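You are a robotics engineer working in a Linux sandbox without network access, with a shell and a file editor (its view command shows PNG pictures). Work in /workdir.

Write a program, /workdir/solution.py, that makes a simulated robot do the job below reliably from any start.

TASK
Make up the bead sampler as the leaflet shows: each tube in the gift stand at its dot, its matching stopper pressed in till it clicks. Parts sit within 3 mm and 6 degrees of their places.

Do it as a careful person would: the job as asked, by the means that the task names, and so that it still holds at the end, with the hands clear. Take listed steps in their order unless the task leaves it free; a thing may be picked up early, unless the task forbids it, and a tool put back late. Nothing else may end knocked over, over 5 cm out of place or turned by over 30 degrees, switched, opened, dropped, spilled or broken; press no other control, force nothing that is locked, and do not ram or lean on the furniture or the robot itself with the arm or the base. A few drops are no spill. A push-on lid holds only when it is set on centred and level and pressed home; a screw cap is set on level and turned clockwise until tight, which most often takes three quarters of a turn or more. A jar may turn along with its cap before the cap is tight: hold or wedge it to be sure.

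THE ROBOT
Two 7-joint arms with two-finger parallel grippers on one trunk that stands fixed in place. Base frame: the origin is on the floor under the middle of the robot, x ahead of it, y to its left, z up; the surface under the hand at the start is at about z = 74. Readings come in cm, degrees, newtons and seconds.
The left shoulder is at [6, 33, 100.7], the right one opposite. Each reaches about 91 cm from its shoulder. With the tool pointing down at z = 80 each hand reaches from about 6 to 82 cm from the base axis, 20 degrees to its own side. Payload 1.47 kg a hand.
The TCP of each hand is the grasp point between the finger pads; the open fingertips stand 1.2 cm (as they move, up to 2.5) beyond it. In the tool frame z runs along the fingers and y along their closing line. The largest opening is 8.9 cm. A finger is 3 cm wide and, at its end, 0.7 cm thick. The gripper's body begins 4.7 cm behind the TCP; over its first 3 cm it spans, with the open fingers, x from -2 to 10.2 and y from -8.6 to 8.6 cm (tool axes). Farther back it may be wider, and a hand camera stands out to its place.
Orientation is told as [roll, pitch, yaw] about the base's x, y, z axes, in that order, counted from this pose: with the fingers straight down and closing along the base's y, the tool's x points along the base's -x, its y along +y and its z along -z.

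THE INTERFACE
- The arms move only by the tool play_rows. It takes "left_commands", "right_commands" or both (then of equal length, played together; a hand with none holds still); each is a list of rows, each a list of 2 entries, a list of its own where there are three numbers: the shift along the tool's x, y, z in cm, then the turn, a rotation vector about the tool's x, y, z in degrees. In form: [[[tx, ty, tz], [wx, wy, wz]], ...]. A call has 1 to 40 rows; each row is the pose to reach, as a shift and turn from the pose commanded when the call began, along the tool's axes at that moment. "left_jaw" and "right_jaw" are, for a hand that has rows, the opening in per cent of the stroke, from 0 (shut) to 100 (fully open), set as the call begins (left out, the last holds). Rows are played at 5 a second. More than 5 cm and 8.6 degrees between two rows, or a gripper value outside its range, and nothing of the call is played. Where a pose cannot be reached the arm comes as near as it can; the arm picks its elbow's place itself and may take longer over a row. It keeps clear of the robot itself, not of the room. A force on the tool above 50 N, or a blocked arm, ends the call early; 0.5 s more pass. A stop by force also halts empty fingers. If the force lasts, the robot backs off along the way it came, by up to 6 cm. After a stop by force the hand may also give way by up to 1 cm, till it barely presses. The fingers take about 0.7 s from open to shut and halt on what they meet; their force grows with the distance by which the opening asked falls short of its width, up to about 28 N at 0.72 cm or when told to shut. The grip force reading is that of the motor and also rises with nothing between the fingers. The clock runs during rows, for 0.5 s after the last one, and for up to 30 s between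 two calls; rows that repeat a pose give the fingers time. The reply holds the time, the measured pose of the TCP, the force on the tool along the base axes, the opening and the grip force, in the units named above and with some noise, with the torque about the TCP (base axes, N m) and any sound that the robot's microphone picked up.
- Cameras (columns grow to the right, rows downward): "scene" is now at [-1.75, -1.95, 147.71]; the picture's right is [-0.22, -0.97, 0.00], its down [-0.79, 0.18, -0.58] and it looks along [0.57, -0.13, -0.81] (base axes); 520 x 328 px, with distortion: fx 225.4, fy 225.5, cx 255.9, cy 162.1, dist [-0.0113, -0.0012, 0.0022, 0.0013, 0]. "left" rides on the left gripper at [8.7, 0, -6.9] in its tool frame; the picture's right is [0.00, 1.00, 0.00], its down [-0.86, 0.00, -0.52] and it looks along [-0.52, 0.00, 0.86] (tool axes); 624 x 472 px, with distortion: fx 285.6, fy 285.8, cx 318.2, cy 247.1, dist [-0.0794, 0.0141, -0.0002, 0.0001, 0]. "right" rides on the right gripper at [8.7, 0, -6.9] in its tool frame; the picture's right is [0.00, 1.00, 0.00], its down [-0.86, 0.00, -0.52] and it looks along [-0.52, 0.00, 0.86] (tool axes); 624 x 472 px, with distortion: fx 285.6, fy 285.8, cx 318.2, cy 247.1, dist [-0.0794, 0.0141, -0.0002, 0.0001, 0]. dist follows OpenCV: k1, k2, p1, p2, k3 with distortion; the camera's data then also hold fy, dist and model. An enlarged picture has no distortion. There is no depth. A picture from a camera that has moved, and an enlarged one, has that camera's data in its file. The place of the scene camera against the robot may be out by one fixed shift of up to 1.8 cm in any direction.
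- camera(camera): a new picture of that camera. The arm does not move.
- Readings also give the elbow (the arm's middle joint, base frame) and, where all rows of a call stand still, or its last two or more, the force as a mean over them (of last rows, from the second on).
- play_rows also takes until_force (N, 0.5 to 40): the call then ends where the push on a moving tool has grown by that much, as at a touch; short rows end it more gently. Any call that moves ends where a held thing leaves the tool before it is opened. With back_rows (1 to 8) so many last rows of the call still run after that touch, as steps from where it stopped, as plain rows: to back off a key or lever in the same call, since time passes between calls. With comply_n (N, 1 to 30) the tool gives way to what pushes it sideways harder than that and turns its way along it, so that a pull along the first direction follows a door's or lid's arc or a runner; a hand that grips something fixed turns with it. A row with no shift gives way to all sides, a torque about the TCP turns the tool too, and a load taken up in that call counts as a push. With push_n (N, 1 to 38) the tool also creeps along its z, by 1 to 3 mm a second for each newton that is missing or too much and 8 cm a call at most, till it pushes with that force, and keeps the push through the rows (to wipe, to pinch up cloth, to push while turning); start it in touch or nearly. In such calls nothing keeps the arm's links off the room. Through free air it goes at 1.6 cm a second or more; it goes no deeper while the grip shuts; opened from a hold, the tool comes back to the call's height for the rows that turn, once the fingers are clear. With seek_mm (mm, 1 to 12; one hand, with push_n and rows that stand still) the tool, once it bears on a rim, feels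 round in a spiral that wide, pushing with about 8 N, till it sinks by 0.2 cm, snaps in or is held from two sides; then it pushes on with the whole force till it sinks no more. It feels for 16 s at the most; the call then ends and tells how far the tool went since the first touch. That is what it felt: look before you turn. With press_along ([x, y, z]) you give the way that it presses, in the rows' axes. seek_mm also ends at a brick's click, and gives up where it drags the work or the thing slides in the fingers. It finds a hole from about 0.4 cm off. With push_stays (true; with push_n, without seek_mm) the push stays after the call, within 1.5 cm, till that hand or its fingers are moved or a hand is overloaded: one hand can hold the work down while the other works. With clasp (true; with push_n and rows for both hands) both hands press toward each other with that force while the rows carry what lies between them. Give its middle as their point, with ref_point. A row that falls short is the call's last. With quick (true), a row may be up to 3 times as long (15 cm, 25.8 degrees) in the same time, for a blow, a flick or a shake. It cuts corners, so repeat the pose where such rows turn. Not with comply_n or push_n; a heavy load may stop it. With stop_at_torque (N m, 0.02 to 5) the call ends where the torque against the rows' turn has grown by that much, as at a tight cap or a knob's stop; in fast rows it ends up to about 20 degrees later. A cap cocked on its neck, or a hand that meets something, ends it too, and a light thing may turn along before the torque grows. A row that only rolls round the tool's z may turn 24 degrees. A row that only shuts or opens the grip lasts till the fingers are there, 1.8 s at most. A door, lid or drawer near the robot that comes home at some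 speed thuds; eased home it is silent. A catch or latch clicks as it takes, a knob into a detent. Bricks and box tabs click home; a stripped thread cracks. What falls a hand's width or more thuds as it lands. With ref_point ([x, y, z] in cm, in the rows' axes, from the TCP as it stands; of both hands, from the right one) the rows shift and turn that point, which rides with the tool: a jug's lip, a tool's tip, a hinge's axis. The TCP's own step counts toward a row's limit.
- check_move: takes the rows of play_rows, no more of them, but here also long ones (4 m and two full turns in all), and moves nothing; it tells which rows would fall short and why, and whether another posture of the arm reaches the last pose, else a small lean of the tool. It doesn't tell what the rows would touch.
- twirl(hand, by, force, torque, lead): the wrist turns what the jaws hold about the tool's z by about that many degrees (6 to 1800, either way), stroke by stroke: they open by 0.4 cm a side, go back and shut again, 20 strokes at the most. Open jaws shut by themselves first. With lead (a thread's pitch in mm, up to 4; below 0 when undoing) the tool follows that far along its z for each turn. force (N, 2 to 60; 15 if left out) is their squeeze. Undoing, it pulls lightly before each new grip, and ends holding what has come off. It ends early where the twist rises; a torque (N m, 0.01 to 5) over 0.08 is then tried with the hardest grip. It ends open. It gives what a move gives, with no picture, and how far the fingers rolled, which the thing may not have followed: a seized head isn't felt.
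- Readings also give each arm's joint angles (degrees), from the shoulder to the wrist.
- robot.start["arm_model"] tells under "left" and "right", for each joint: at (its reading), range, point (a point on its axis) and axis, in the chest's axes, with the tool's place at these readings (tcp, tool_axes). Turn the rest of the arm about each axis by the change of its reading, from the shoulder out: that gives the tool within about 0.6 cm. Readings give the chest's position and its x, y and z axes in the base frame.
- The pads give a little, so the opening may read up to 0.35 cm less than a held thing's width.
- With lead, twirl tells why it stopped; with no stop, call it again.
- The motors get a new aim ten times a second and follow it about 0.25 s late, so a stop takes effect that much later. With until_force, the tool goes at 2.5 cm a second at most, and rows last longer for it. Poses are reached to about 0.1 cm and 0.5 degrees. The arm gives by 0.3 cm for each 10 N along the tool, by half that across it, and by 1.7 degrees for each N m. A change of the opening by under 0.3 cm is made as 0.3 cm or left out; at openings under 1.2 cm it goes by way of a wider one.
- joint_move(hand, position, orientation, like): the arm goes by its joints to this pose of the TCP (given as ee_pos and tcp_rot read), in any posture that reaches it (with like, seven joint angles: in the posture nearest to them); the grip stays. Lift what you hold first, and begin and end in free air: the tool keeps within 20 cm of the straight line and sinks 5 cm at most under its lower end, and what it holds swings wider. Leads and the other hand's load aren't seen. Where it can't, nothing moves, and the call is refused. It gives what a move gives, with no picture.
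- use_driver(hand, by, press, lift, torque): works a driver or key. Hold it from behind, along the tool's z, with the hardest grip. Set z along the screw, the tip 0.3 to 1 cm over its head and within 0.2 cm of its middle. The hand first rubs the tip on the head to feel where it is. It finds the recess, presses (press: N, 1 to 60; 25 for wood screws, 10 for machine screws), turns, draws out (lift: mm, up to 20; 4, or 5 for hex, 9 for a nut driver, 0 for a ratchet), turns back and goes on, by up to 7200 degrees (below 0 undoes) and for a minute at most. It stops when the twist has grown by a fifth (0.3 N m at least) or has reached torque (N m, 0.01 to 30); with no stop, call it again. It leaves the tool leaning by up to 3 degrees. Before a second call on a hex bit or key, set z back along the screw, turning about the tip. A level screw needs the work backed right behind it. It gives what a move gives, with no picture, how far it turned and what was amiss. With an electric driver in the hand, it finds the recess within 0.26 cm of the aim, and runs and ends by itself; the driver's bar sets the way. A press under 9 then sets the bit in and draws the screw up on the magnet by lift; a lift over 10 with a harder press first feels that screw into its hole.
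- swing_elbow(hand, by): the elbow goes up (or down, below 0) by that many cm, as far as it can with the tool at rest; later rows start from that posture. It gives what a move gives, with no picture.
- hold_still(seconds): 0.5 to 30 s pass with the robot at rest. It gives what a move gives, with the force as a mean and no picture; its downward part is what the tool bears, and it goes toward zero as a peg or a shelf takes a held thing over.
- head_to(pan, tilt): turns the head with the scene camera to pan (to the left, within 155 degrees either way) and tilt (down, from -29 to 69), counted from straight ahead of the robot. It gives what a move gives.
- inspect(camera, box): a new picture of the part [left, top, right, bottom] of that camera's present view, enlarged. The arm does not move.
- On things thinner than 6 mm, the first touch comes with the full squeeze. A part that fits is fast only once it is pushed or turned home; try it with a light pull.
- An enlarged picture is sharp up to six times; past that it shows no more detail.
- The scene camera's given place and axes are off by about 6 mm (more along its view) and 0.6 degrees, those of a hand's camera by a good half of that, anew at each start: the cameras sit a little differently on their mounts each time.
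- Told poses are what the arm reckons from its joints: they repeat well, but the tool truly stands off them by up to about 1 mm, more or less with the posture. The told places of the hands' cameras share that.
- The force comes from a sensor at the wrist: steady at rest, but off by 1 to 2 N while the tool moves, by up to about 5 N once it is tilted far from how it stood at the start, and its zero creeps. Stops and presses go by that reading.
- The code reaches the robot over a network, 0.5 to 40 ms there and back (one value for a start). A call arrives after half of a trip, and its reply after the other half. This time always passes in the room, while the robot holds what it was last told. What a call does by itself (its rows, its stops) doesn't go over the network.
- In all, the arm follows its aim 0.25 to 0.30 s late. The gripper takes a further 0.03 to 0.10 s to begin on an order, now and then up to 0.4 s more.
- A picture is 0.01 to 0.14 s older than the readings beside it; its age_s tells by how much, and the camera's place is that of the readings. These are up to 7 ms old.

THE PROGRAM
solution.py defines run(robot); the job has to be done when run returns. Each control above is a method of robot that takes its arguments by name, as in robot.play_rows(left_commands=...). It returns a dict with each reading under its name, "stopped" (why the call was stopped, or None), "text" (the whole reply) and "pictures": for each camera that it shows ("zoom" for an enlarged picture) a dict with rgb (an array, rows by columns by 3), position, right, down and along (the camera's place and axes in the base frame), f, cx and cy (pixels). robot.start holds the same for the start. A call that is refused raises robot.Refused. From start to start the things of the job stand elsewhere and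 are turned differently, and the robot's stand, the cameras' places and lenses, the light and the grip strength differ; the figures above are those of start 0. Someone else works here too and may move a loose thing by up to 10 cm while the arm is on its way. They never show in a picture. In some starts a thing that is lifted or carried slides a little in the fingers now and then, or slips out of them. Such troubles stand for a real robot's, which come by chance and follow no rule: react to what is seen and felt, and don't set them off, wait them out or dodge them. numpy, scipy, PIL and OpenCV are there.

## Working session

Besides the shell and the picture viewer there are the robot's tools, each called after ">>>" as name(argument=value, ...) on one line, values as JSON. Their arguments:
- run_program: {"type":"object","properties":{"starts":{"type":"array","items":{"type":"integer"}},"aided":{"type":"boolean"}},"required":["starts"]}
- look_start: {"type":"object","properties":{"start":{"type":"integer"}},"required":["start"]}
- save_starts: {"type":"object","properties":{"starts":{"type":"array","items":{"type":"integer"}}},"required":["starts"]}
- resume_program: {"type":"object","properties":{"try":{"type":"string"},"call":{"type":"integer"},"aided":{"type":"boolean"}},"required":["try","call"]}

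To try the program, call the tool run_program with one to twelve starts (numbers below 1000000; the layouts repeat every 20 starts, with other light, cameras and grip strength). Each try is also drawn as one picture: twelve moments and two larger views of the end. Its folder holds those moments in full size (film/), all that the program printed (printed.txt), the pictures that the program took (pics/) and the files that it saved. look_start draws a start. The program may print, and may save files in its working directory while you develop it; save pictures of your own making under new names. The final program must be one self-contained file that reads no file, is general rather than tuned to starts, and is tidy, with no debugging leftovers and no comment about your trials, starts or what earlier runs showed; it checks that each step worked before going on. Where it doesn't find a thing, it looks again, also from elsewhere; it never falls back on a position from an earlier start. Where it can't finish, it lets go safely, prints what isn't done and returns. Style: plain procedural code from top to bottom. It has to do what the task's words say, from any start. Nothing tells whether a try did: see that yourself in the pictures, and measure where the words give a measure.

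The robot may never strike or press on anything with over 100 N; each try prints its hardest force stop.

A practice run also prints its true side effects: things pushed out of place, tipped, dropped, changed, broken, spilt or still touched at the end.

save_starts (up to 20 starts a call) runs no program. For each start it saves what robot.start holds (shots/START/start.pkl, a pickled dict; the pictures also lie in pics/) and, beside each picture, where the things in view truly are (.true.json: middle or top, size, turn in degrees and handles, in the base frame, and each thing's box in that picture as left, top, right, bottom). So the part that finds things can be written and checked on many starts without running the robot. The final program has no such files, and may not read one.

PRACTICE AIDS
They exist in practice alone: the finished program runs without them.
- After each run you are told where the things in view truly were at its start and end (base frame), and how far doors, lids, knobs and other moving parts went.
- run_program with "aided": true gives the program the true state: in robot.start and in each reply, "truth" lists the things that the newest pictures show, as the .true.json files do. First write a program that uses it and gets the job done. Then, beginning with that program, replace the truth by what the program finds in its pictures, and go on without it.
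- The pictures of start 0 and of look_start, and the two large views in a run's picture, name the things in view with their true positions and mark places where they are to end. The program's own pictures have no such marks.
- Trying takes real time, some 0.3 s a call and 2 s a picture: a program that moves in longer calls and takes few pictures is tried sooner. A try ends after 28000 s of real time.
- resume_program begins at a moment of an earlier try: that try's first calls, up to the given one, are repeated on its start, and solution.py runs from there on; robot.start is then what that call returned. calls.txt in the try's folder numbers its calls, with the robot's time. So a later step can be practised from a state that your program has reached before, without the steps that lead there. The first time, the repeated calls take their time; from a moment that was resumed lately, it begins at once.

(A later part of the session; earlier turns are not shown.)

```bash
cd /workdir && cat src/e_work.py
```

```text
# ---------------------------------------------------------------- finding things

def viewpoint(hand, target, height, heading, aside=0.0):
    """A clear pose, at about that heading, from which the hand's camera sees the target."""
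    points, rows = hand_points(STROKE), prisms(None)
    inward = np.r_[unit((shoulder(hand) - target)[:2]), 0.3]
    for back in range(0, 40, 2):
        for lean in (0.0, 10.0, 20.0, 30.0):
            for turned in sorted(headings(hand), key=lambda option: abs(option - heading))[:9]:
                position = np.r_[target[:2], height] + back * inward + turn("z", turned) @ (-2.0, aside, 0.0)
                effort = strain(hand, (position, turned, lean))
                if effort is not None and effort < 0.8 and clearance((position, turned, lean), points, rows) > 1.0:
                    return position, turned, lean
    raise Trouble(f"the {hand} hand has no place to look from")


def look_over(hand, looks):
    """Wide views from high over the hand's half of the table."""
    views = []
    for ahead, aside, heading in looks:
        target = placed(state["board"], (ahead, SIDE[hand] * aside, 0))
        travel(hand, viewpoint(hand, target, 101.0, SIDE[hand] * heading), gap=STROKE)
        views.append(look(hand))
    return views


def find_workplace():
    """Finds the board and the leaflet with the head's camera."""
    for pan, tilt in ((None, None), (0, 55), (-20, 55), (20, 55), (0, 45)):
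        if pan is not None:
            call("head_to", pan=pan, tilt=tilt)
        view = look("scene")
        board, clearness = find_board([view], (55.0, 0.0, 0.0), (9.0, 9.0, 6.0))
        if clearness > 0.25:
            state["board"] = state["stand"] = board
            state["leaflet"], _ = find_leaflet(view, board)
            return
    raise Trouble("the board is not to be seen")


def survey(hand):
    """Looks over the hand's half of the board and round the stand, and checks its camera on the way."""
    views = look_over(hand, SURVEY)
    take_white(views, state["board"])
    find_stand(views)
    position = np.r_[state["stand"][:2], 94.0]
    for _ in range(25):
        effort = strain(hand, (position, SIDE[hand] * 90.0, 0.0))
        if effort is None or effort > 0.5:
            position[:2] += unit((shoulder(hand) - position)[:2])
    for heading in (170.0, 90.0, 10.0):
        travel(hand, (position, SIDE[hand] * heading, 0.0))
        views.append(look(hand))
    calibrate(hand, views[-3:])
    for view in views:
        view["position"], view["axes"] = mount_corrected(*view["told"], state["mount"][hand])
    return views


def find_everything():
    """Finds the board, the stand and the parts; it looks again where that fails."""
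    for last in (False, False, True):
        try:
            for hand in SIDE:
                park(hand)
            find_workplace()
            views = survey("left") + survey("right")
            break
        except Trouble as trouble:
            if last:
                raise
            print(f"Looking again: {trouble}.")
    state["board"], _ = find_board(views, state["board"], (1.5, 1.5, 1.0))
    for kind in ("stopper", "tube"):
        for colour in COLOURS:
            note(kind, colour, search_views(views, kind, colour))


def note(kind, colour, part):
    """Keeps where a part is, or that this is not known."""
    state["parts"].pop((kind, colour), None)
    if part:
        state["parts"][kind, colour] = part


def at_seat(kind, colour):
    part = {"kind": kind, "colour": colour, "axis": UP}
    return {**part, "centre": seat_of(part)}


def look_at_stand(hand):
    """Finds the stand anew, and the parts in it with it; gives the views."""
    views = []
    for looks in (((-4, 0, 15), (-4, 7, 45)), ((-8, -10, 20), (-8, 16, 30)), ((2, 0, 15), (-14, 0, 15))):
        for ahead, aside, heading in looks:
            target = state["stand"] + (ahead, SIDE[hand] * aside, 0)
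            travel(hand, viewpoint(hand, target, 99.0, SIDE[hand] * heading), hang=hang_of(state["held"]))
            views.append(look(hand))
        try:
            find_stand(views[-4:])
        except Trouble:
            continue
        for key in state["done"]:
            note(*key, at_seat(*key))
        return views
    raise Trouble("the gift stand is not to be seen")


def look_into(part):
    """Takes two close views of a part's last known place; gives the part as it is seen there, or None."""
    hand, centre = nearer_hand(part["centre"]), part["centre"]
    views = []
    for aside in (6.0, -6.0):
        travel(hand, viewpoint(hand, centre, 91.0, SIDE[hand] * 60.0, aside), gap=STROKE)
        views.append(look_closely(hand, centre, HALF[part["kind"]] + 2.2))
    seen = refit(views, part, 0.4, 0.3, 8.0)
    if merit(seen) < 0.95 and not is_at_seat(seen):
        seen = max(seen, identify(views, part["kind"], part["colour"], centre, 0.8, 9.0), key=merit)
    seen = refit(views, seen, 0.08, 0.08, 3.0)
    return seen if merit(seen) > 0.6 else None


def is_at_seat(part):
    return np.linalg.norm(part["centre"] - seat_of(part)) < 0.7 and part["axis"][2] > 0.95


def wide_views(around):
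    """Ever wider searches: round that point, then over the board, then over the table."""
    if around is not None:
        hand = nearer_hand(around)
        views = []
        for aside, heading in ((7.0, 30.0), (-7.0, 30.0), (0.0, 120.0)):
            travel(hand, viewpoint(hand, around, 100.0, SIDE[hand] * heading, aside), gap=STROKE)
            views.append(look(hand))
        yield views
    for looks in (SURVEY, WIDER_SURVEY):
        for hand in sorted(SIDE, key=lambda hand: hand != state["busy"]):
            yield look_over(hand, looks)


def locate(kind, colour):
    """The part as two close views show it; if it is not where it was, it is searched for."""
    last = state["parts"].get((kind, colour))
    part = last and look_into(last)
    state["false"] = []
    if not part:
        note(kind, colour, None)
        for views in wide_views(last and last["centre"]):
            for _ in range(3):
                guess = search_views(views, kind, colour)
                part = guess and look_into(guess)
                if part or not guess:
                    break
                state["false"].append(guess["centre"])
            if part:
                break
    note(kind, colour, part)
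    return part


# ---------------------------------------------------------------- handling the parts

def ends_of(part):
    return [part["centre"] + end * HALF[part["kind"]] * part["axis"] for end in (-1, 1)]


def holds(hand, part):
    return -0.6 < read(hand, "finger_gap") - WIDTH[part["kind"]] < 0.4


def in_hand(hand):
    """The held part where it is expected to be now."""
    position, axes = tool_frame(hand)
    hold = state["held"]["hold"]
    return {**state["held"], "centre": position + axes @ (hold[0], 0.0, hold[1]), "axis": axes @ held_axis(hold[2])}


def pick_up(hand, part, grasp):
    """Takes the part, checking from above and between the fingers that it is still there."""
    kind = part["kind"]
    travel(hand, raised(grasp, 6.0), gap=open_gap(kind) + 1.0)
    seen = refit([look_closely(hand, ends_of(part), 2.4)], part, 0.2, 0.02, 1.0)
    shift = seen["centre"] - part["centre"]
    if merit(seen) < 0.5 or np.linalg.norm(shift) > 0.6:
        raise Trouble("it is no longer where it was")
    grasp = grasp[0] + shift, grasp[1], grasp[2]
    move(hand, raised(grasp, 5.0), gap=open_gap(kind))
    if lower(hand, grasp, 3.0, 0.5) and read(hand, "ee_pos")[2] > grasp[0][2] + 0.3:
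        raise Trouble("the hand touched something on its way down")
    hold = held_as(tool_pose(hand), seen["centre"], seen["axis"])
    between_fingers = fit_hold(look_closely(hand, ends_of(seen), 2.0), part, hold)
    if between_fingers["outline"] < 0.5 or distance_across(grip_point(between_fingers), [grip_point(seen)]) > 0.6:
        raise Trouble("it is not between the fingers")
    set_fingers(hand, 0.0)
    if not holds(hand, part):
        raise Trouble("the fingers missed it")
    state["held"] = {**part, "hold": hold}


def check_hold(hand, view):
    """The held part as the view shows it; its place in the hand is noted."""
    seen = fit_hold(view, state["held"], state["held"]["hold"])
    if not holds(hand, seen) or seen["outline"] < 0.5:
        raise Trouble("it is not in the fingers as it was")
    state["held"]["hold"] = held_as(tool_pose(hand), seen["centre"], seen["axis"])
    return seen


def pose_to_aim_from(hand, placing, opening):
    """A pose over the placing from which the camera sees the opening past the held part."""
    part, hold = state["held"], state["held"]["hold"]
    centre = opening.copy()
    centre[2] = MOUTH_Z + HALF[part["kind"]] + (1.6 if part["kind"] == "tube" else 3.1)
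    towards_camera = -direction(placing[1], 0.0)
    for extra in (0.0, 10.0, 20.0):
        position, heading, lean = pose_for(hold, centre, placing[1], -extra)
        axes = tool_axes(heading, lean)
        eye = position + axes @ state["lens"][hand][0]
        ends = centre + np.outer((-1, 1), HALF[part["kind"]] * axes @ held_axis(hold[2]))
        shadows = eye + (ends - eye) * (opening[2] - eye[2]) / (ends[:, 2:] - eye[2])
        shift = max(0.0, 3.2 + ((shadows - opening) @ towards_camera).max())
        pose = position - 0.9 * shift * towards_camera, heading, lean
        if strain(hand, pose) is not None:
            return pose
    raise Trouble("the hand cannot reach a place to aim from")


def see_opening(view, part, stand_is_fresh):
    """Where the part's centre has to go, as the view shows its hole or its tube; or None."""
    seat = seat_of(part)
    if part["kind"] == "stopper":
        tube = refit([view], at_seat("tube", part["colour"]), 0.25, 0.01)
        found = tube["centre"] if tube["outline"] > 0.45 and (stand_is_fresh or tube["tint"] > 0.08) else None
    else:
        dot = placed(state["stand"], (DOT_X, ROW[state["order"].index(part["colour"])], DOT_Z))
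        tint = sample(colour_map(view, "stopper", part["colour"]), project(view, dot + 0.3 * circle(8)[0])).mean()
        found = fit_hole(view, np.r_[seat[:2], STAND_Z]) if stand_is_fresh or tint > 0.3 else None
    if found is None or distance_across(found, [seat]) > 0.9:
        return None
    return np.r_[found[:2], seat[2]]


def take_aim(hand, placing):
    """The pose that seats the held part, from one picture that shows both the part and its opening."""
    part = state["held"]
    for stand_is_fresh in (False, True):
        if stand_is_fresh:
            look_at_stand(hand)
            options = placings(hand, part, part["hold"], seat_of(part))
            placing = next((pose for _, pose in options[:6] if can_follow(hand, [raised(pose, 9.0), pose])), placing)
        opening = np.r_[seat_of(part)[:2], STAND_Z if part["kind"] == "tube" else MOUTH_Z]
        travel(hand, pose_to_aim_from(hand, placing, opening), hang=hang_of(part))
        view = look_closely(hand, ends_of(in_hand(hand)) + list(opening + 2.5 * circle(4)[0]), 1.6)
        seen = check_hold(hand, view)
        seat = see_opening(view, part, stand_is_fresh)
        if seat is not None:
            position, heading, lean = pose_for(part["hold"], seat, placing[1])
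            closing = tool_axes(heading, lean)[:, 1]
            return position - closing * ((seen["centre"] - view["tool"][0]) @ view["tool"][1][:, 1]), heading, lean
    raise Trouble("its opening is not to be seen")


def feed_in(hand, placing):
    """Lowers the held part into its opening; where it lands on the rim, the hand aims again."""
    depth = STAND_Z - HOLE_FLOOR_Z if state["held"]["kind"] == "tube" else 0.9
    for nudge in NUDGES:
        placing = take_aim(hand, placing)
        goal = placing[0] + turn("z", placing[1]) @ (*nudge, 0.0), placing[1], placing[2]
        move(hand, raised(goal, read(hand, "ee_pos")[2] - goal[0][2]), raised(goal, depth + 1.0))
        move(hand, raised(goal, depth + 0.5))
        unloaded = read(hand, "wrist_force")[2]
        touched = lower(hand, raised(goal, -0.45), 3.0)
        if not holds(hand, state["held"]):
            raise Trouble("it slipped out")
        if touched and read(hand, "ee_pos")[2] - goal[0][2] < 0.6 * depth:
            return unloaded
        move(hand, raised(tool_pose(hand), depth + 1.5))
    raise Trouble("it does not go into its opening")


def press(hand, force, unloaded):
    """Presses straight down, then takes the load off again; tells whether the stopper clicked."""
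    down = tool_frame(hand)[1].T @ -UP
    reply = play(hand, STILL * 8, push_n=float(np.clip(force + unloaded, 5, 38)), comply_n=1, press_along=down.tolist())
    for _ in range(5):
        load = read(hand, "wrist_force")[2] - unloaded
        if load > 2.5:
            play(hand, [[(-down * min(1.5, load / 16)).tolist(), [0, 0, 0]]] * 2)
    return "snap" in reply["text"]


def let_go(hand):
    """Opens the fingers a little and lifts them off the part."""
    part, state["held"] = in_hand(hand), None
    note(part["kind"], part["colour"], part)
    set_fingers(hand, WIDTH[part["kind"]] + 0.9)
    move(hand, raised(tool_pose(hand), 6.0))


def seat_part(hand, placing):
    """Puts the held part into its seat and looks whether it sits there."""
    key = state["held"]["kind"], state["held"]["colour"]
    unloaded = feed_in(hand, placing)
    clicked = key[0] == "stopper" and press(hand, 23.0, unloaded)
    let_go(hand)
    if clicked:
        state["clicked"].add(key)
    part = at_seat(*key)
    note(*key, part)
    seen = refit([look_closely(hand, ends_of(part), 2.4)], part, 0.2, 0.05)
    if seen["outline"] < 0.5 or not is_at_seat(seen):
        raise Trouble("it is not seen in its seat")
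    if clicked or key[0] == "tube":
        state["done"].add(key)


def press_with_fingertips(part):
    """Presses a stopper that sits loose in its tube with the shut fingers."""
    key, top = (part["kind"], part["colour"]), part["centre"] + HALF["stopper"] * UP
    points, rows = hand_points(0.0), prisms(key)
    options = []
    for hand in SIDE:
        for lean in (0.0, 10.0, 20.0, 30.0):
            for heading in headings(hand):
                pose = top - tool_axes(heading, lean) @ (-1.2 * (lean > 0), 0.0, 2.45), heading, lean
                cost = pose_cost(hand, pose, points, rows)
                if cost is not None:
                    options.append((cost + lean / 8 + (hand != state["busy"]) + abs(abs(heading) - 90) / 300, hand, pose, pose))
    plan = first_that_works(options, None)
    if not plan:
        raise Trouble("no hand has a clear way to press it")
    hand, pose, _ = plan
    travel(hand, raised(pose, 4.0), gap=0.0)
    move(hand, raised(pose, 1.0))
    unloaded = read(hand, "wrist_force")[2]
    clicked = lower(hand, raised(pose, -0.8), 3.0) and press(hand, 31.0, unloaded)
    move(hand, raised(tool_pose(hand), 5.0))
    if not clicked:
        raise Trouble("it did not click")
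    state["clicked"].add(key)


def set_down(hand, placing):
    """Lowers the held part till it touches, and lets go of it."""
    part = state["held"]
    tip, centre = part["hold"][2] - placing[2], placing[0] + tool_axes(*placing[1:]) @ (part["hold"][0], 0.0, part["hold"][1])
    travel(hand, raised(placing, 3.0), hang=hang_of(part))
    check_hold(hand, look_closely(hand, ends_of(in_hand(hand)), 2.0))
    placing = pose_for(part["hold"], centre, placing[1], tip)
    move(hand, raised(placing, 1.2))
    lower(hand, raised(placing, -1.0), 2.5)
    let_go(hand)


def recover():
    """After trouble: lifts the hand clear, notes a part that it lost, and sets down one that it holds."""
    hand, part = state["busy"], state["held"]
    if hand is None:
        return
    if part and not holds(hand, part):
        lost, state["held"] = in_hand(hand), None
        if distance_across(lost["centre"], [seat_of(part)]) < 2.0:
            lost = at_seat(part["kind"], part["colour"])
        else:
            lost["centre"][2] = floor_under(lost["centre"]) + HALF[part["kind"]]
        note(part["kind"], part["colour"], lost)
    pose = tool_pose(hand)
    move(hand, raised(pose, max(0.5, CLEAR_Z + hang_of(state["held"]) - pose[0][2])))
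    if state["held"]:
        for _, placing in set_downs(hand, part, part["hold"], (0.0, 90.0, -90.0, 180.0)):
            if can_follow(hand, route(tool_pose(hand), placing, hang_of(part))):
                set_down(hand, placing)
                return
        raise Trouble("there is no place to set it down")


def work_on(kind, colour):
    """Brings one part to its seat, by as many steps and attempts as that takes."""
    key = kind, colour
    for _ in range(10):
        try:
            if state["held"]:
                recover()
            part = locate(kind, colour)
            if not part:
                print(f"The {colour} {kind} is not to be found.")
                return
            if is_at_seat(part):
                if kind == "stopper" and key not in state["clicked"]:
                    press_with_fingertips(part)
                state["done"].add(key)
            else:
                state["clicked"].discard(key)
                plan = plan_to_seat(part)
                hand, grasp, placing = plan or plan_to_turn(part)
                pick_up(hand, part, grasp)
                (seat_part if plan else set_down)(hand, placing)
            if key in state["done"]:
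                return
        except Trouble as trouble:
            print(f"The {colour} {kind}: {trouble}.")
            attempt(recover)


def attempt(step, *arguments):
    """Runs a step whose failure must not end the job."""
    try:
        step(*arguments)
    except Trouble as trouble:
        print(f"Trouble: {trouble}.")


def check_work():
    """Looks at the stand; a stopper that is not seen on its tube counts as not done, and so does that tube."""
    views = look_at_stand(state["busy"] or "right")
    for colour in COLOURS:
        key = "stopper", colour
        if key in state["done"]:
            part = at_seat(*key)
            seen = refit(showing(views, part["centre"]) or views, part, 0.2, 0.1)
            if merit(seen) < 0.5 or not is_at_seat(seen):
                print(f"The {colour} stopper is not seen in its place.")
                state["done"].discard(key)


def run(robot):
    state.update(robot=robot, reading=robot.start, busy=None, held=None, parts={}, false=[], done=set(), clicked=set(),
                 white={}, lens={}, mount={camera: np.zeros(6) for camera in ("scene", *SIDE)})
    for hand in SIDE:
        position, axes = tool_frame(hand)
        picture = robot.start["pictures"][hand]
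        state["lens"][hand] = (axes.T @ (picture["position"] - position),
                               np.array([picture[name] for name in ("right", "down", "along")]) @ axes)
    try:
        find_everything()
        for _ in range(2):
            for colour in reversed(state["order"]):
                if ("tube", colour) not in state["done"]:
                    work_on("tube", colour)
            for colour in state["order"]:
                if ("tube", colour) in state["done"] and ("stopper", colour) not in state["done"]:
                    work_on("stopper", colour)
            check_work()
            if len(state["done"]) == 2 * len(COLOURS):
                break
    except Trouble as trouble:
        print(f"Giving up: {trouble}.")
    if state["held"]:
        attempt(recover)
    if state["busy"]:
        attempt(park, state["busy"])
    missing = [f"{colour} {kind}" for kind in HALF for colour in COLOURS if (kind, colour) not in state["done"]]
    print("Not done: " + ", ".join(missing) + "." if missing else "The bead sampler is made up.")
```

```bash
cd /workdir && cat src/c_see.py src/c_tparts.py
```

```text
# ---------------------------------------------------------------- pictures

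def mount_corrected(position, axes, error):
    """A camera's place and axes (right, down, along) with its mounting error taken out."""
    return position + error[:3] @ axes, Rotation.from_rotvec(error[3:], degrees=True).as_matrix() @ axes


def make_view(camera, picture):
    """A picture without distortion, with its camera's data and a mask that leaves out the fingers."""
    f, cx, cy = picture["f"], picture["cx"], picture["cy"]
    rgb = np.asarray(picture["rgb"], np.float32)
    if "dist" in picture:
        lens = np.array([[f, 0, cx], [0, picture["fy"], cy], [0, 0, 1]])
        rgb = cv2.undistort(rgb, lens, np.asarray(picture["dist"], float), None,
                            np.array([[f, 0, cx], [0, f, cy], [0, 0, 1]]))
    told = np.array(picture["position"], float), np.array([picture[k] for k in ("right", "down", "along")], float)
    view = {"camera": camera, "rgb": rgb, "told": told, "f": f, "middle": np.array([cx, cy]), "maps": {}}
    view["position"], view["axes"] = mount_corrected(*told, state["mount"][camera])
    view["free"] = np.ones(rgb.shape[:2], np.float32)
    if camera in SIDE:
        view["tool"] = position, axes = tool_frame(camera)
        inner = float(read(camera, "finger_gap")) / 2
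        back = 1.3 * (max(0.0, inner - 1.3) / 3.15) ** 2
        for side in (1, -1):
            for ys, zs in (((inner, inner + 1.4), (-1.6, 2.6)), ((inner - 0.5, inner + 5.2), (-4.0, -1.6))):
                corners = box_points((-1.6, 1.6), ys, zs, 99) * (1, side, 1) - (0, 0, back)
                pixels = project(view, position + corners @ axes.T).clip(-9000, 9000).astype(np.int32)
                cv2.fillConvexPoly(view["free"], cv2.convexHull(pixels), 0)
    return view


def look(camera):
    return make_view(camera, call("camera", camera=camera)["pictures"][camera])


def look_closely(hand, points, margin):
    """An enlarged picture of these points, with that margin around them."""
    lens = state["robot"].start["pictures"][hand]
    position, axes = tool_frame(hand)
    whole = {"position": position + axes @ state["lens"][hand][0], "axes": state["lens"][hand][1] @ axes.T,
             "f": lens["f"], "middle": np.array([lens["cx"], lens["cy"]])}
    points = np.atleast_2d(points)
    pixels = project(whole, np.vstack([points + step * whole["axes"][k] for k in (0, 1) for step in (-margin, margin)]))
    size = np.array(lens["rgb"].shape[1::-1], float)
    half = size / 2 * np.clip((np.ptp(pixels, axis=0) / size).max(), 0.2, 0.95)
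    middle = np.clip((pixels.min(0) + pixels.max(0)) / 2, half, size - half)
    box = [int(value) for value in (*(middle - half), *(middle + half))]
    return make_view(hand, call("inspect", camera=hand, box=box)["pictures"]["zoom"])


def project(view, points):
    seen = (points - view["position"]) @ view["axes"].T
    return view["middle"] + view["f"] * seen[..., :2] / seen[..., 2:].clip(0.5)


def sample(image, pixels):
    """The image's values at pixels of any shape; zero outside the picture."""
    flat = pixels.reshape(-1, 2).astype(np.float32)
    grid = np.resize(flat, (-(-len(flat) // 1024), 1024, 2))
    values = cv2.remap(image, grid, None, cv2.INTER_LINEAR).reshape(-1, *image.shape[2:])
    return values[:len(flat)].reshape(*pixels.shape[:-1], *image.shape[2:])


def pixels_per_cm(view, point):
    return view["f"] / max(3.0, (point - view["position"]) @ view["axes"][2])


def blurred(image, sigma):
    return cv2.GaussianBlur(image, (0, 0), max(0.3, min(sigma, 12.0)))


def balanced(view):
    """The picture with the board's felt as white."""
    if "balanced" not in view["maps"]:
        view["maps"]["balanced"] = blurred(view["rgb"], 0.8) / state["white"][view["camera"]]
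    return view["maps"]["balanced"]


def ramp(values, low, high):
    return ((values - low) / (high - low)).clip(0, 1)


def softened(view, name, sigma):
    """One of the view's maps, blurred by about that many pixels; also the blur's level."""
    level = int(round(np.log2(max(sigma, 0.5))))
    if (name, level) not in view["maps"]:
        view["maps"][name, level] = blurred(view["maps"][name], 2.0 ** level)
    return view["maps"][name, level], level


def colour_map(view, kind, colour, sigma=0.5):
    """From 0 to 1: how well each pixel fits the beads, or the stopper, of this colour."""
    maps = view["maps"]
    if "hsv" not in maps:
        maps["hsv"] = cv2.split(cv2.cvtColor(balanced(view), cv2.COLOR_RGB2HSV))
    if (kind, colour) not in maps:
        hue, saturation, value = maps["hsv"]
        low, high, faint, dark = HUES[kind][colour]
        past = (hue - (low + high) / 2 + 180) % 360 - 180
        maps[kind, colour] = (ramp((high - low) / 2 - abs(past), -3, 3) * ramp(saturation, faint, faint + 0.14)
                              * ramp(value, dark, dark + 0.12) * view["free"])
    return softened(view, (kind, colour), sigma)[0]


def edge_map(view, sigma):
    """Edge strength as a vector at twice the edge's angle, so that light and dark sides count alike."""
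    maps = view["maps"]
    if "edges" not in maps:
        image = np.log(blurred(view["rgb"], 1.1) + 25)
        du, dv = (cv2.Sobel(image, cv2.CV_32F, *order, scale=1 / 8) for order in ((1, 0), (0, 1)))
        uu, vv, uv = (du * du).mean(2), (dv * dv).mean(2), (du * dv).mean(2)
        maps["edges"] = np.dstack([uu - vv, 2 * uv]) * (4.0 / (uu + vv + 2e-4) ** 0.7)[..., None]
    return softened(view, "edges", sigma)


def edge_fit(view, points, tangents, blur):
    """How strongly the picture has edges at these outline points, running along these tangents."""
    pixels = project(view, points)
    along = project(view, points + 0.05 * tangents) - pixels
    du, dv = along[..., 0], along[..., 1]
    image, level = edge_map(view, blur * pixels_per_cm(view, points.reshape(-1, 3)[0]))
    edges = sample(image, pixels) * 1.3 ** max(level, 0)
    return (edges[..., 0] * (dv * dv - du * du) - edges[..., 1] * 2 * du * dv) / (du * du + dv * dv + 1e-6)


def search(score, guess, spread, blur=0.2, rounds=12, count=400):
    """Finds the best values near the guess by ever narrower sampling; score(tries, blur) rates each row."""
    dice = np.random.default_rng(1)
    best, shape = np.array(guess, float), np.diag(np.array(spread, float))
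    for step in range(rounds):
        tries = best + dice.standard_normal((count * (3 if step == 0 else 1), len(best))) @ shape.T
        tries[0] = best
        values = score(tries, blur * (0.015 / blur) ** min(1.0, step / (rounds - 4)))
        order = np.argsort(-values)
        best = tries[order[0]]
        near = tries[order[:count // 14]] - best
        shape = np.linalg.cholesky(0.75 * near.T @ near / len(near) + 0.1 * shape @ shape.T + 1e-10 * np.eye(len(best)))
    return best, values[order[0]]


# ---------------------------------------------------------------- the board, the leaflet and the stand

def placed(poses, points):
    """Points of a thing's own frame in the base frame, for one or many poses (x, y, yaw)."""
    poses, points = np.asarray(poses, float)[..., None, :], np.asarray(points, float)
    cos, sin = np.cos(np.radians(poses[..., 2])), np.sin(np.radians(poses[..., 2]))
    x, y, z = np.atleast_2d(points).T
    result = np.stack([poses[..., 0] + cos * x - sin * y, poses[..., 1] + sin * x + cos * y, z + 0 * cos], -1)
    return result[..., 0, :] if points.ndim == 1 else result


def frame_points(half_x, half_y, z):
    """Points round a rectangle."""
    xs, ys = np.linspace(-1, 1, 12)[1:-1], np.linspace(-1, 1, 22)[1:-1]
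    return np.array([(x * half_x, side * half_y, z) for x in xs for side in (-1, 1)]
                    + [(side * half_x, y * half_y, z) for y in ys for side in (-1, 1)])


def greyness(view):
    """Higher on felt and paper than on wood."""
    if "grey" not in view["maps"]:
        rgb = blurred(view["rgb"], 1.0) + 10
        view["maps"]["grey"] = np.log(rgb[..., 2] / rgb[..., 0])
    return view["maps"]["grey"]


def contrast(views, image_of, poses, inner, outer, most):
    """How much the image is higher at a thing's inner points than at the outer ones paired with them."""
    total = 0.0
    for view in views:
        pixels = [project(view, placed(poses, points)) for points in (inner, outer)]
        both = sample(view["free"], pixels[0]) * sample(view["free"], pixels[1])
        step = sample(image_of(view), pixels[0]) - sample(image_of(view), pixels[1])
        total = total + (both * step.clip(-most, most)).mean(-1) / most
    return total / len(views)


def find_board(views, guess, spread):
    """The board's pose from the rim of its felt, and how clearly that shows."""
    def score(poses, blur):
        band = 0.25 + blur
        inner = frame_points(*(np.array(BOARD_HALF) - 0.5 - band), BOARD_Z)
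        outer = frame_points(*(np.array(BOARD_HALF) - 0.5 + band), BOARD_Z)
        return contrast(views, greyness, poses, inner, outer, 0.15)
    return search(score, guess, spread, blur=max(spread[:2]) / 2, count=600)


def find_leaflet(view, board):
    """The pose of the middle of the leaflet's front foot, and how clearly that shows."""
    def score(poses, blur):
        band = 0.7 + blur
        sides = [(rise, side) for rise in np.linspace(2, 9, 8) for side in (-1, 1)]
        foot = np.linspace(-19, 19, 16)
        inner = [(LEAFLET_SLOPE * band, y, TABLE_Z + band) for y in foot]
        inner += [(LEAFLET_SLOPE * rise, side * (LEAFLET_HALF - band), TABLE_Z + rise) for rise, side in sides]
        outer = [(-min(band, 1.2), y, TABLE_Z) for y in foot]
        outer += [(LEAFLET_SLOPE * rise, side * (LEAFLET_HALF + band), TABLE_Z + rise) for rise, side in sides]
        return contrast([view], greyness, poses, inner, outer, 0.25)
    return search(score, (*placed(board, (20.0, 0, 0))[:2], board[2]), (2.5, 9.0, 5.0), blur=2.0, count=600)


def take_white(views, board):
    """Notes the colour of the felt as this camera sees it."""
    felt = placed(board, box_points((-13, 13), (-32, 32), (BOARD_Z, BOARD_Z), 1.5))
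    colours = []
    for view in views:
        pixels = project(view, felt)
        colours.append(sample(blurred(view["rgb"], 2.0), pixels)[sample(view["free"], pixels) > 0.99])
    colours = np.vstack(colours)
    colours = colours[(colours.max(1) < 250) & (colours[:, 1] > 0.7 * np.median(colours[:, 1]))]
    if len(colours) < 30:
        raise Trouble("the board is not in view")
    state["white"][views[0]["camera"]] = (np.median(colours / colours[:, 1:2], axis=0)
                                          * np.median(colours[:, 1])).astype(np.float32)


def stand_marks():
    """The centres and radii of the five dots and the five holes."""
    return (np.array([(DOT_X, y, DOT_Z) for y in ROW] + [(HOLE_X, y, STAND_Z) for y in ROW]),
            np.repeat([DOT_RADIUS, HOLE_RADIUS], len(ROW)))


def circle(count):
    """Points and tangents of the level unit circle."""
    angles = np.linspace(0, 2 * np.pi, count, endpoint=False)
    points = np.stack([np.cos(angles), np.sin(angles), 0 * angles], -1)
    return points, np.cross(UP, points)


def fit_stand(views, guess, spread=(0.3, 0.3, 1.0)):
    """The stand's pose from the outlines of its dots and holes, and how many of these fit."""
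    centres, radii = stand_marks()
    ring, tangents = circle(20)
    points = (centres[:, None] + radii[:, None, None] * ring).reshape(-1, 3)
    tangents = np.tile(tangents, (len(radii), 1))

    def fits(poses, blur):
        outline, along = placed(poses, points), placed(poses * (0, 0, 1), tangents)
        return np.array([edge_fit(view, outline, along, blur) for view in views])

    pose, _ = search(lambda poses, blur: fits(poses, blur).mean((0, 2)), guess, spread,
                     blur=max(0.1, spread[0] / 2), count=250)
    marks = fits(pose, 0.02).reshape(len(views), len(radii), -1)
    return pose, int((np.percentile(marks, 35, axis=2).max(0) > EDGE_SEEN).sum())


def find_stand(views):
    """Searches the board for the dark stand, and reads the order of its dots."""
    def darkness(view):
        return ramp(balanced(view)[..., 1], 0.6, 0.35)

    def score(poses, blur):
        band = 0.8 + blur
        inner, outer = frame_points(3.0, 10.5, DOT_Z), frame_points(4.2 + band, 11.8 + band, DOT_Z)
        return contrast(views, darkness, poses, inner, outer, 1.0)

    rough, _ = search(score, state["board"], (7.0, 10.0, 30.0), blur=2.0, count=700)
    options = []
    for half_turn in (0, 180):
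        pose, marks = fit_stand(views, rough + (0, 0, half_turn), (0.8, 0.6, 2.5))
        dots = placed(pose, stand_marks()[0][:len(ROW)])
        tints = np.array([sum(sample(colour_map(view, "stopper", colour), project(view, dots)) for view in views)
                          for colour in COLOURS])
        order = [COLOURS[k] for k in tints.argmax(0)]
        if len(set(order)) == len(COLOURS) and marks >= 4:
            options.append((marks, pose, order))
    if not options:
        raise Trouble("the gift stand is not to be seen")
    _, state["stand"], state["order"] = max(options, key=lambda option: option[0])


def calibrate(hand, views):
    """Finds how the hand's camera sits on its mount, from views of the stand at several headings."""
    centres, radii = stand_marks()
    ring, tangents = circle(32)
    sightings = []
    for view in views:
        rough, _ = fit_stand([view], state["stand"], (0.6, 0.6, 1.5))
        for centre, radius in zip(centres, radii):
            sight = turn("z", -rough[2]) @ (view["position"] - placed(rough, centre))
            if centre[2] < STAND_Z and sight[0] > 0.15 * sight[2]:
                continue
            outline = placed(rough, centre) + radius * ring

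            def fits(shifts, blur):
                return edge_fit(view, outline + shifts[..., None, :] @ np.eye(2, 3), tangents, blur)

            shift, _ = search(lambda shifts, blur: fits(shifts, blur).mean(-1), (0, 0), (0.08, 0.08),
                              blur=0.05, rounds=7, count=90)
            if np.percentile(fits(shift, 0.02), 20) > EDGE_SEEN:
                sightings.append((view, centre, project(view, placed(rough, centre) + (*shift, 0))))

    def misfit(values):
        errors = [values[:3] / 0.5, values[3:6] / 0.5, values[9:] / 0.08]
        for view, centre, pixel in sightings:
            position, axes = mount_corrected(*view["told"], values[:6])
            point = placed(values[6:9], centre) + values[9] * UP
            seen = project({**view, "position": position, "axes": axes}, point)
            errors.append((seen - pixel) / pixels_per_cm(view, point) / 0.02)
        return np.concatenate(errors)

    result = least_squares(misfit, np.r_[np.zeros(6), state["stand"], 0.0], loss="soft_l1")
    if len(sightings) < 12 or np.median(abs(result.fun[7:])) > 2.0:
        raise Trouble(f"the {hand} camera could not be checked against the stand")
    state["mount"][hand], state["stand"] = result.x[:6], result.x[6:9]


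# ---------------------------------------------------------------- the parts in the pictures

def crosses(eye, points, body, shrink, reach):
    """Whether the sight lines to the points, taken reach times as far, meet a body round the z axis."""
    way = points - eye
    ends = [(z - eye[..., 2]) / (way[..., 2] + 1e-9) for z in (body[0] + shrink, body[1] - shrink)]
    enter, leave = np.minimum(*ends), np.maximum(*ends).clip(None, reach)
    nearest = (-eye[..., 0] * way[..., 0] / (way[..., 0] ** 2 + way[..., 1] ** 2 + 1e-9)).clip(enter, leave)
    return (enter < leave) & (np.hypot(eye[..., 0] + nearest * way[..., 0], nearest * way[..., 1]) < body[2] - shrink)


def own_frames(view, centres, axes):
    """Per pose, axes with z along the part and x towards the camera, and the camera's place in them."""
    to_eye = view["position"] - centres
    sideways = np.cross(axes, to_eye + 1e-6)
    sideways /= np.linalg.norm(sideways, axis=-1, keepdims=True)
    frames = np.stack([np.cross(sideways, axes), sideways, axes], 1)
    return frames, np.einsum("nij,nj->ni", frames, to_eye)[:, None]


def wall_lines(eye, wall, count):
    """Points on the two lines that bound a cylinder as it is seen from the eye."""
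    low, high, radius = wall
    cos = (radius / eye[..., 0]).clip(0, 1)
    side, z = np.repeat([1, -1], count), np.tile(np.linspace(low, high, 2 * count + 1)[1::2], 2)
    return np.stack(np.broadcast_arrays(radius * cos, side * radius * np.sqrt(1 - cos ** 2), z), -1)


def outline_fit(view, part, centres, axes, blur):
    """Per pose, how well the picture's edges follow the part's rims and walls."""
    frames, eye = own_frames(view, centres, axes)
    ring, around = circle(28)
    pieces = []
    for height, radius, *slopes in RIMS[part["kind"]]:
        points = np.tile(radius * ring + height * UP, (len(centres), 1, 1))
        facing = [((eye - points) * (np.cos(slope) * ring + np.sin(slope) * UP)).sum(-1) > 0
                  for slope in np.radians(slopes)]
        pieces.append((points, around + 0 * points, facing[0] | facing[1]))
    for wall in WALLS[part["kind"]]:
        points = wall_lines(eye, wall, int(2 + 1.5 * (wall[1] - wall[0])))
        pieces.append((points, UP + 0 * points, points[..., 1] != 0))
    points, tangents, shown = (np.concatenate(column, 1) for column in zip(*pieces))
    for body in BODIES[part["kind"]]:
        shown &= ~crosses(eye, points, body, 0.07, 1.0)
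    points = centres[:, None] + points @ frames
    weights = shown * sample(view["free"], project(view, points))
    return (weights * np.tanh(edge_fit(view, points, tangents @ frames, blur) / 0.35)).sum(1) / (weights.sum(1) + 4)


def colour_fit(view, part, centres, axes, blur):
    """Per pose, how much more of the colour lies within the part's coloured body than round it."""
    frames, eye = own_frames(view, centres, axes)
    tints = colour_map(view, part["kind"], part["colour"], min(blur, 0.2) * pixels_per_cm(view, centres[0]))
    ring, _ = circle(10)
    means = []
    for margin in (-0.12 - min(blur, 0.3) / 2, 0.2 + blur):
        bodies = [(low - margin, high + margin, radius + margin) for low, high, radius in BODIES[part["kind"]]]
        points = [wall_lines(eye, body, int(1 + body[1] - body[0])) for body in bodies]
        points += [np.tile(body[2] * ring + z * UP, (len(centres), 1, 1)) for body in bodies for z in body[:2]]
        points = np.concatenate(points, 1)
        pixels = project(view, centres[:, None] + points @ frames)
        weights = sample(view["free"], pixels)
        for body in bodies if margin > 0 else ():
            weights *= ~crosses(eye, points, body, 0.03, 9.0)
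        means.append((weights * sample(tints, pixels)).sum(1) / (weights.sum(1) + 1))
    return means[0] - means[1]


def showing(views, point):
    """The four steepest views that show the point."""
    views = [view for view in views if sample(view["free"], project(view, point[None]))[0] > 0.99]
    return sorted(views, key=lambda view: unit(point - view["position"])[2])[:4]


def direction(azimuth, elevation):
    azimuth, elevation = np.radians(azimuth), np.radians(elevation)
    return np.stack([np.cos(azimuth) * np.cos(elevation), np.sin(azimuth) * np.cos(elevation), np.sin(elevation)], -1)


def refit(views, part, shift, lift=0.05, swing=3.0):
    """The part at the pose that fits the views best, about that far from its present one.

    Its "outline" and "tint" tell how well its edges and its colour fit there."""
    axis = part["axis"]
    guess = np.r_[part["centre"], np.degrees([np.arctan2(axis[1], axis[0]), np.arcsin(axis[2])])]
    lying = abs(axis[2]) < 0.995
    spread = np.array([shift, shift, lift, swing * lying, min(swing, 12 / HALF[part["kind"]]) * lying]) + 1e-3

    def fits(tries, blur):
        pose = tries[:, :3], direction(tries[:, 3], tries[:, 4])
        return [sum(fit(view, part, *pose, blur) for view in views) / len(views) for fit in (outline_fit, colour_fit)]

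    def score(tries, blur):
        outline, tint = fits(tries, blur)
        return outline + (0.5 + 2 * blur) * tint - 0.004 * (((tries - guess) / spread) ** 2)[:, [2, 4]].sum(1)

    best, _ = search(score, guess, spread, blur=max(0.12, shift / 2), rounds=10, count=200 if swing * lying > 20 else 100)
    outline, tint = fits(best[None], 0.02)
    return {**part, "centre": best[:3], "axis": direction(*best[3:]) if lying else axis,
            "outline": outline[0], "tint": tint[0]}


def merit(part):
    """How sure the sighting of a part is: about 1 for a clear one."""
    return max(0.0, part["outline"] - 0.2) * max(0.0, part["tint"]) ** 0.5 / CLEAR_SIGHTING[part["kind"]]


def own_place(pose, points):
    """The x and y of points in a thing's own frame."""
    return (points[..., :2] - pose[:2]) @ turn("z", pose[2])[:2, :2]


def floor_under(points):
    """The height of the board or the table under the points."""
    return np.where((abs(own_place(state["board"], points)) < BOARD_HALF).all(-1), BOARD_Z, TABLE_Z)


def identify(views, kind, colour, near, shift, enough):
    """The part that fits best near that point: upright, lying or, for a stopper, upside down."""
    fits = []
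    postures = [UP, direction(0.0, 0.0), direction(180.0, 0.0)]
    if kind == "stopper":
        postures = [UP, -UP] + [direction(azimuth, 10.0) for azimuth in (0.0, 120.0, 240.0)]
    for axis in postures:
        lying = abs(axis[2]) < 0.9
        centre = np.r_[near[:2], floor_under(near) + (WIDTH[kind] / 2 if lying else HALF[kind])]
        part = {"kind": kind, "colour": colour, "centre": centre, "axis": axis}
        fits.append(refit(views, part, shift + (lying and kind == "tube"), 0.6, 50.0))
        if merit(fits[-1]) > enough:
            break
    return max(fits, key=lambda part: merit(part) + 0.05 * part["axis"][2])


def spots(views, kind, colour):
    """Places on the table at which the views agree on a patch of this colour, the likeliest first."""
    grid = placed(state["board"], box_points((-36, 30), (-62, 62), (0, 0), 0.6)[::2])
    own = own_place(state["leaflet"], grid)
    grid = grid[(own[:, 0] < -0.5) | (abs(own[:, 1]) > LEAFLET_HALF + 1)]
    agreement = 0.0
    for height in (1.2, 4.0):
        grid[:, 2] = floor_under(grid) + height
        tint, seen = 0.0, 0.6
        for view in views:
            pixels = project(view, grid)
            tint = tint + sample(colour_map(view, kind, colour, 4.0) - colour_map(view, kind, colour, 16.0), pixels)
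            seen = seen + sample(view["free"], pixels)
        agreement = np.maximum(agreement, tint / seen)
    found = []
    while len(found) < 6 and agreement.max() > 0.06:
        found.append(grid[agreement.argmax()])
        agreement[np.linalg.norm((grid - found[-1])[:, :2], axis=1) < 3.0] = 0
    return found


def search_views(views, kind, colour):
    """The best sighting of a part in wide views, away from the other things of its colour; or None."""
    others = [part["centre"] for key, part in state["parts"].items() if key[1] == colour and key[0] != kind]
    others.append(placed(state["stand"], (DOT_X, ROW[state["order"].index(colour)], DOT_Z)))
    others += state["false"]
    best = None
    for spot in spots(views, kind, colour):
        if showing(views, spot) and distance_across(spot, others) > 1.8:
            part = identify(showing(views, spot), kind, colour, spot, 0.6, 0.6)
            body = part["centre"] + np.linspace(-0.8, 0.8, 5)[:, None] * HALF[kind] * part["axis"]
            if distance_across(body, others) > 1.8 and merit(part) > (merit(best) if best else 0.25):
                best = part
                if merit(best) > 0.7:
                    break
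    return best


def distance_across(points, others):
    """The least level distance between two sets of points."""
    return np.linalg.norm((np.atleast_2d(points)[:, None] - np.array(others))[..., :2], axis=-1).min()


def fit_hold(view, part, hold):
    """The part as it is seen between the fingers, where it may have slid down or swung about the closing line."""
    view = {**view, "free": np.ones_like(view["free"]), "maps": {}}
    position, axes = view["tool"]
    grip, down = GRIP_AT[part["kind"]], -axes.T @ UP
    pivot = np.array([hold[0], 0.0, hold[1]]) + grip * held_axis(hold[2])
    ways, spread = np.array([down, np.cross(down, (0, 1, 0)), (0, 1, 0)]), np.array([0.4, 0.1, 0.12, 3.0])

    def pose(tries):
        along = held_axis(hold[2] + tries[:, 3])
        return position + (pivot + tries[:, :3] @ ways - grip * along) @ axes.T, along @ axes.T

    def score(tries, blur):
        outline, tint = (fit(view, part, *pose(tries), blur) for fit in (outline_fit, colour_fit))
        return outline + (0.1 + 2 * blur) * tint - 0.004 * ((tries / spread) ** 2).sum(1)

    best, _ = search(score, np.zeros(4), spread, blur=0.12, count=250)
    centres, along = pose(best[None])
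    return {**part, "centre": centres[0], "axis": along[0], "outline": outline_fit(view, part, centres, along, 0.02)[0]}


def held_axis(angle):
    return np.stack([np.sin(np.radians(angle)), 0 * angle, -np.cos(np.radians(angle))], -1)


def fit_hole(view, guess):
    """The middle of the stand's hole near the guess, or None."""
    ring, tangents = circle(40)

    def fits(shifts, blur):
        return edge_fit(view, guess + HOLE_RADIUS * ring + shifts[..., None, :] @ np.eye(2, 3), tangents, blur)

    shift, _ = search(lambda shifts, blur: np.tanh(fits(shifts, blur) / 0.35).mean(-1), (0, 0), (0.25, 0.25),
                      blur=0.12, rounds=9, count=120)
    inside, outside = (np.median(sample(view["rgb"][..., 0], project(view, guess + (*shift, 0) + radius * ring)))
                       for radius in (HOLE_RADIUS - 0.2, HOLE_RADIUS + 0.2))
    if np.percentile(fits(shift, 0.02), 35) > EDGE_SEEN and inside < 0.8 * outside and np.linalg.norm(shift) < 0.8:
        return guess + (*shift, 0)
    return None
```

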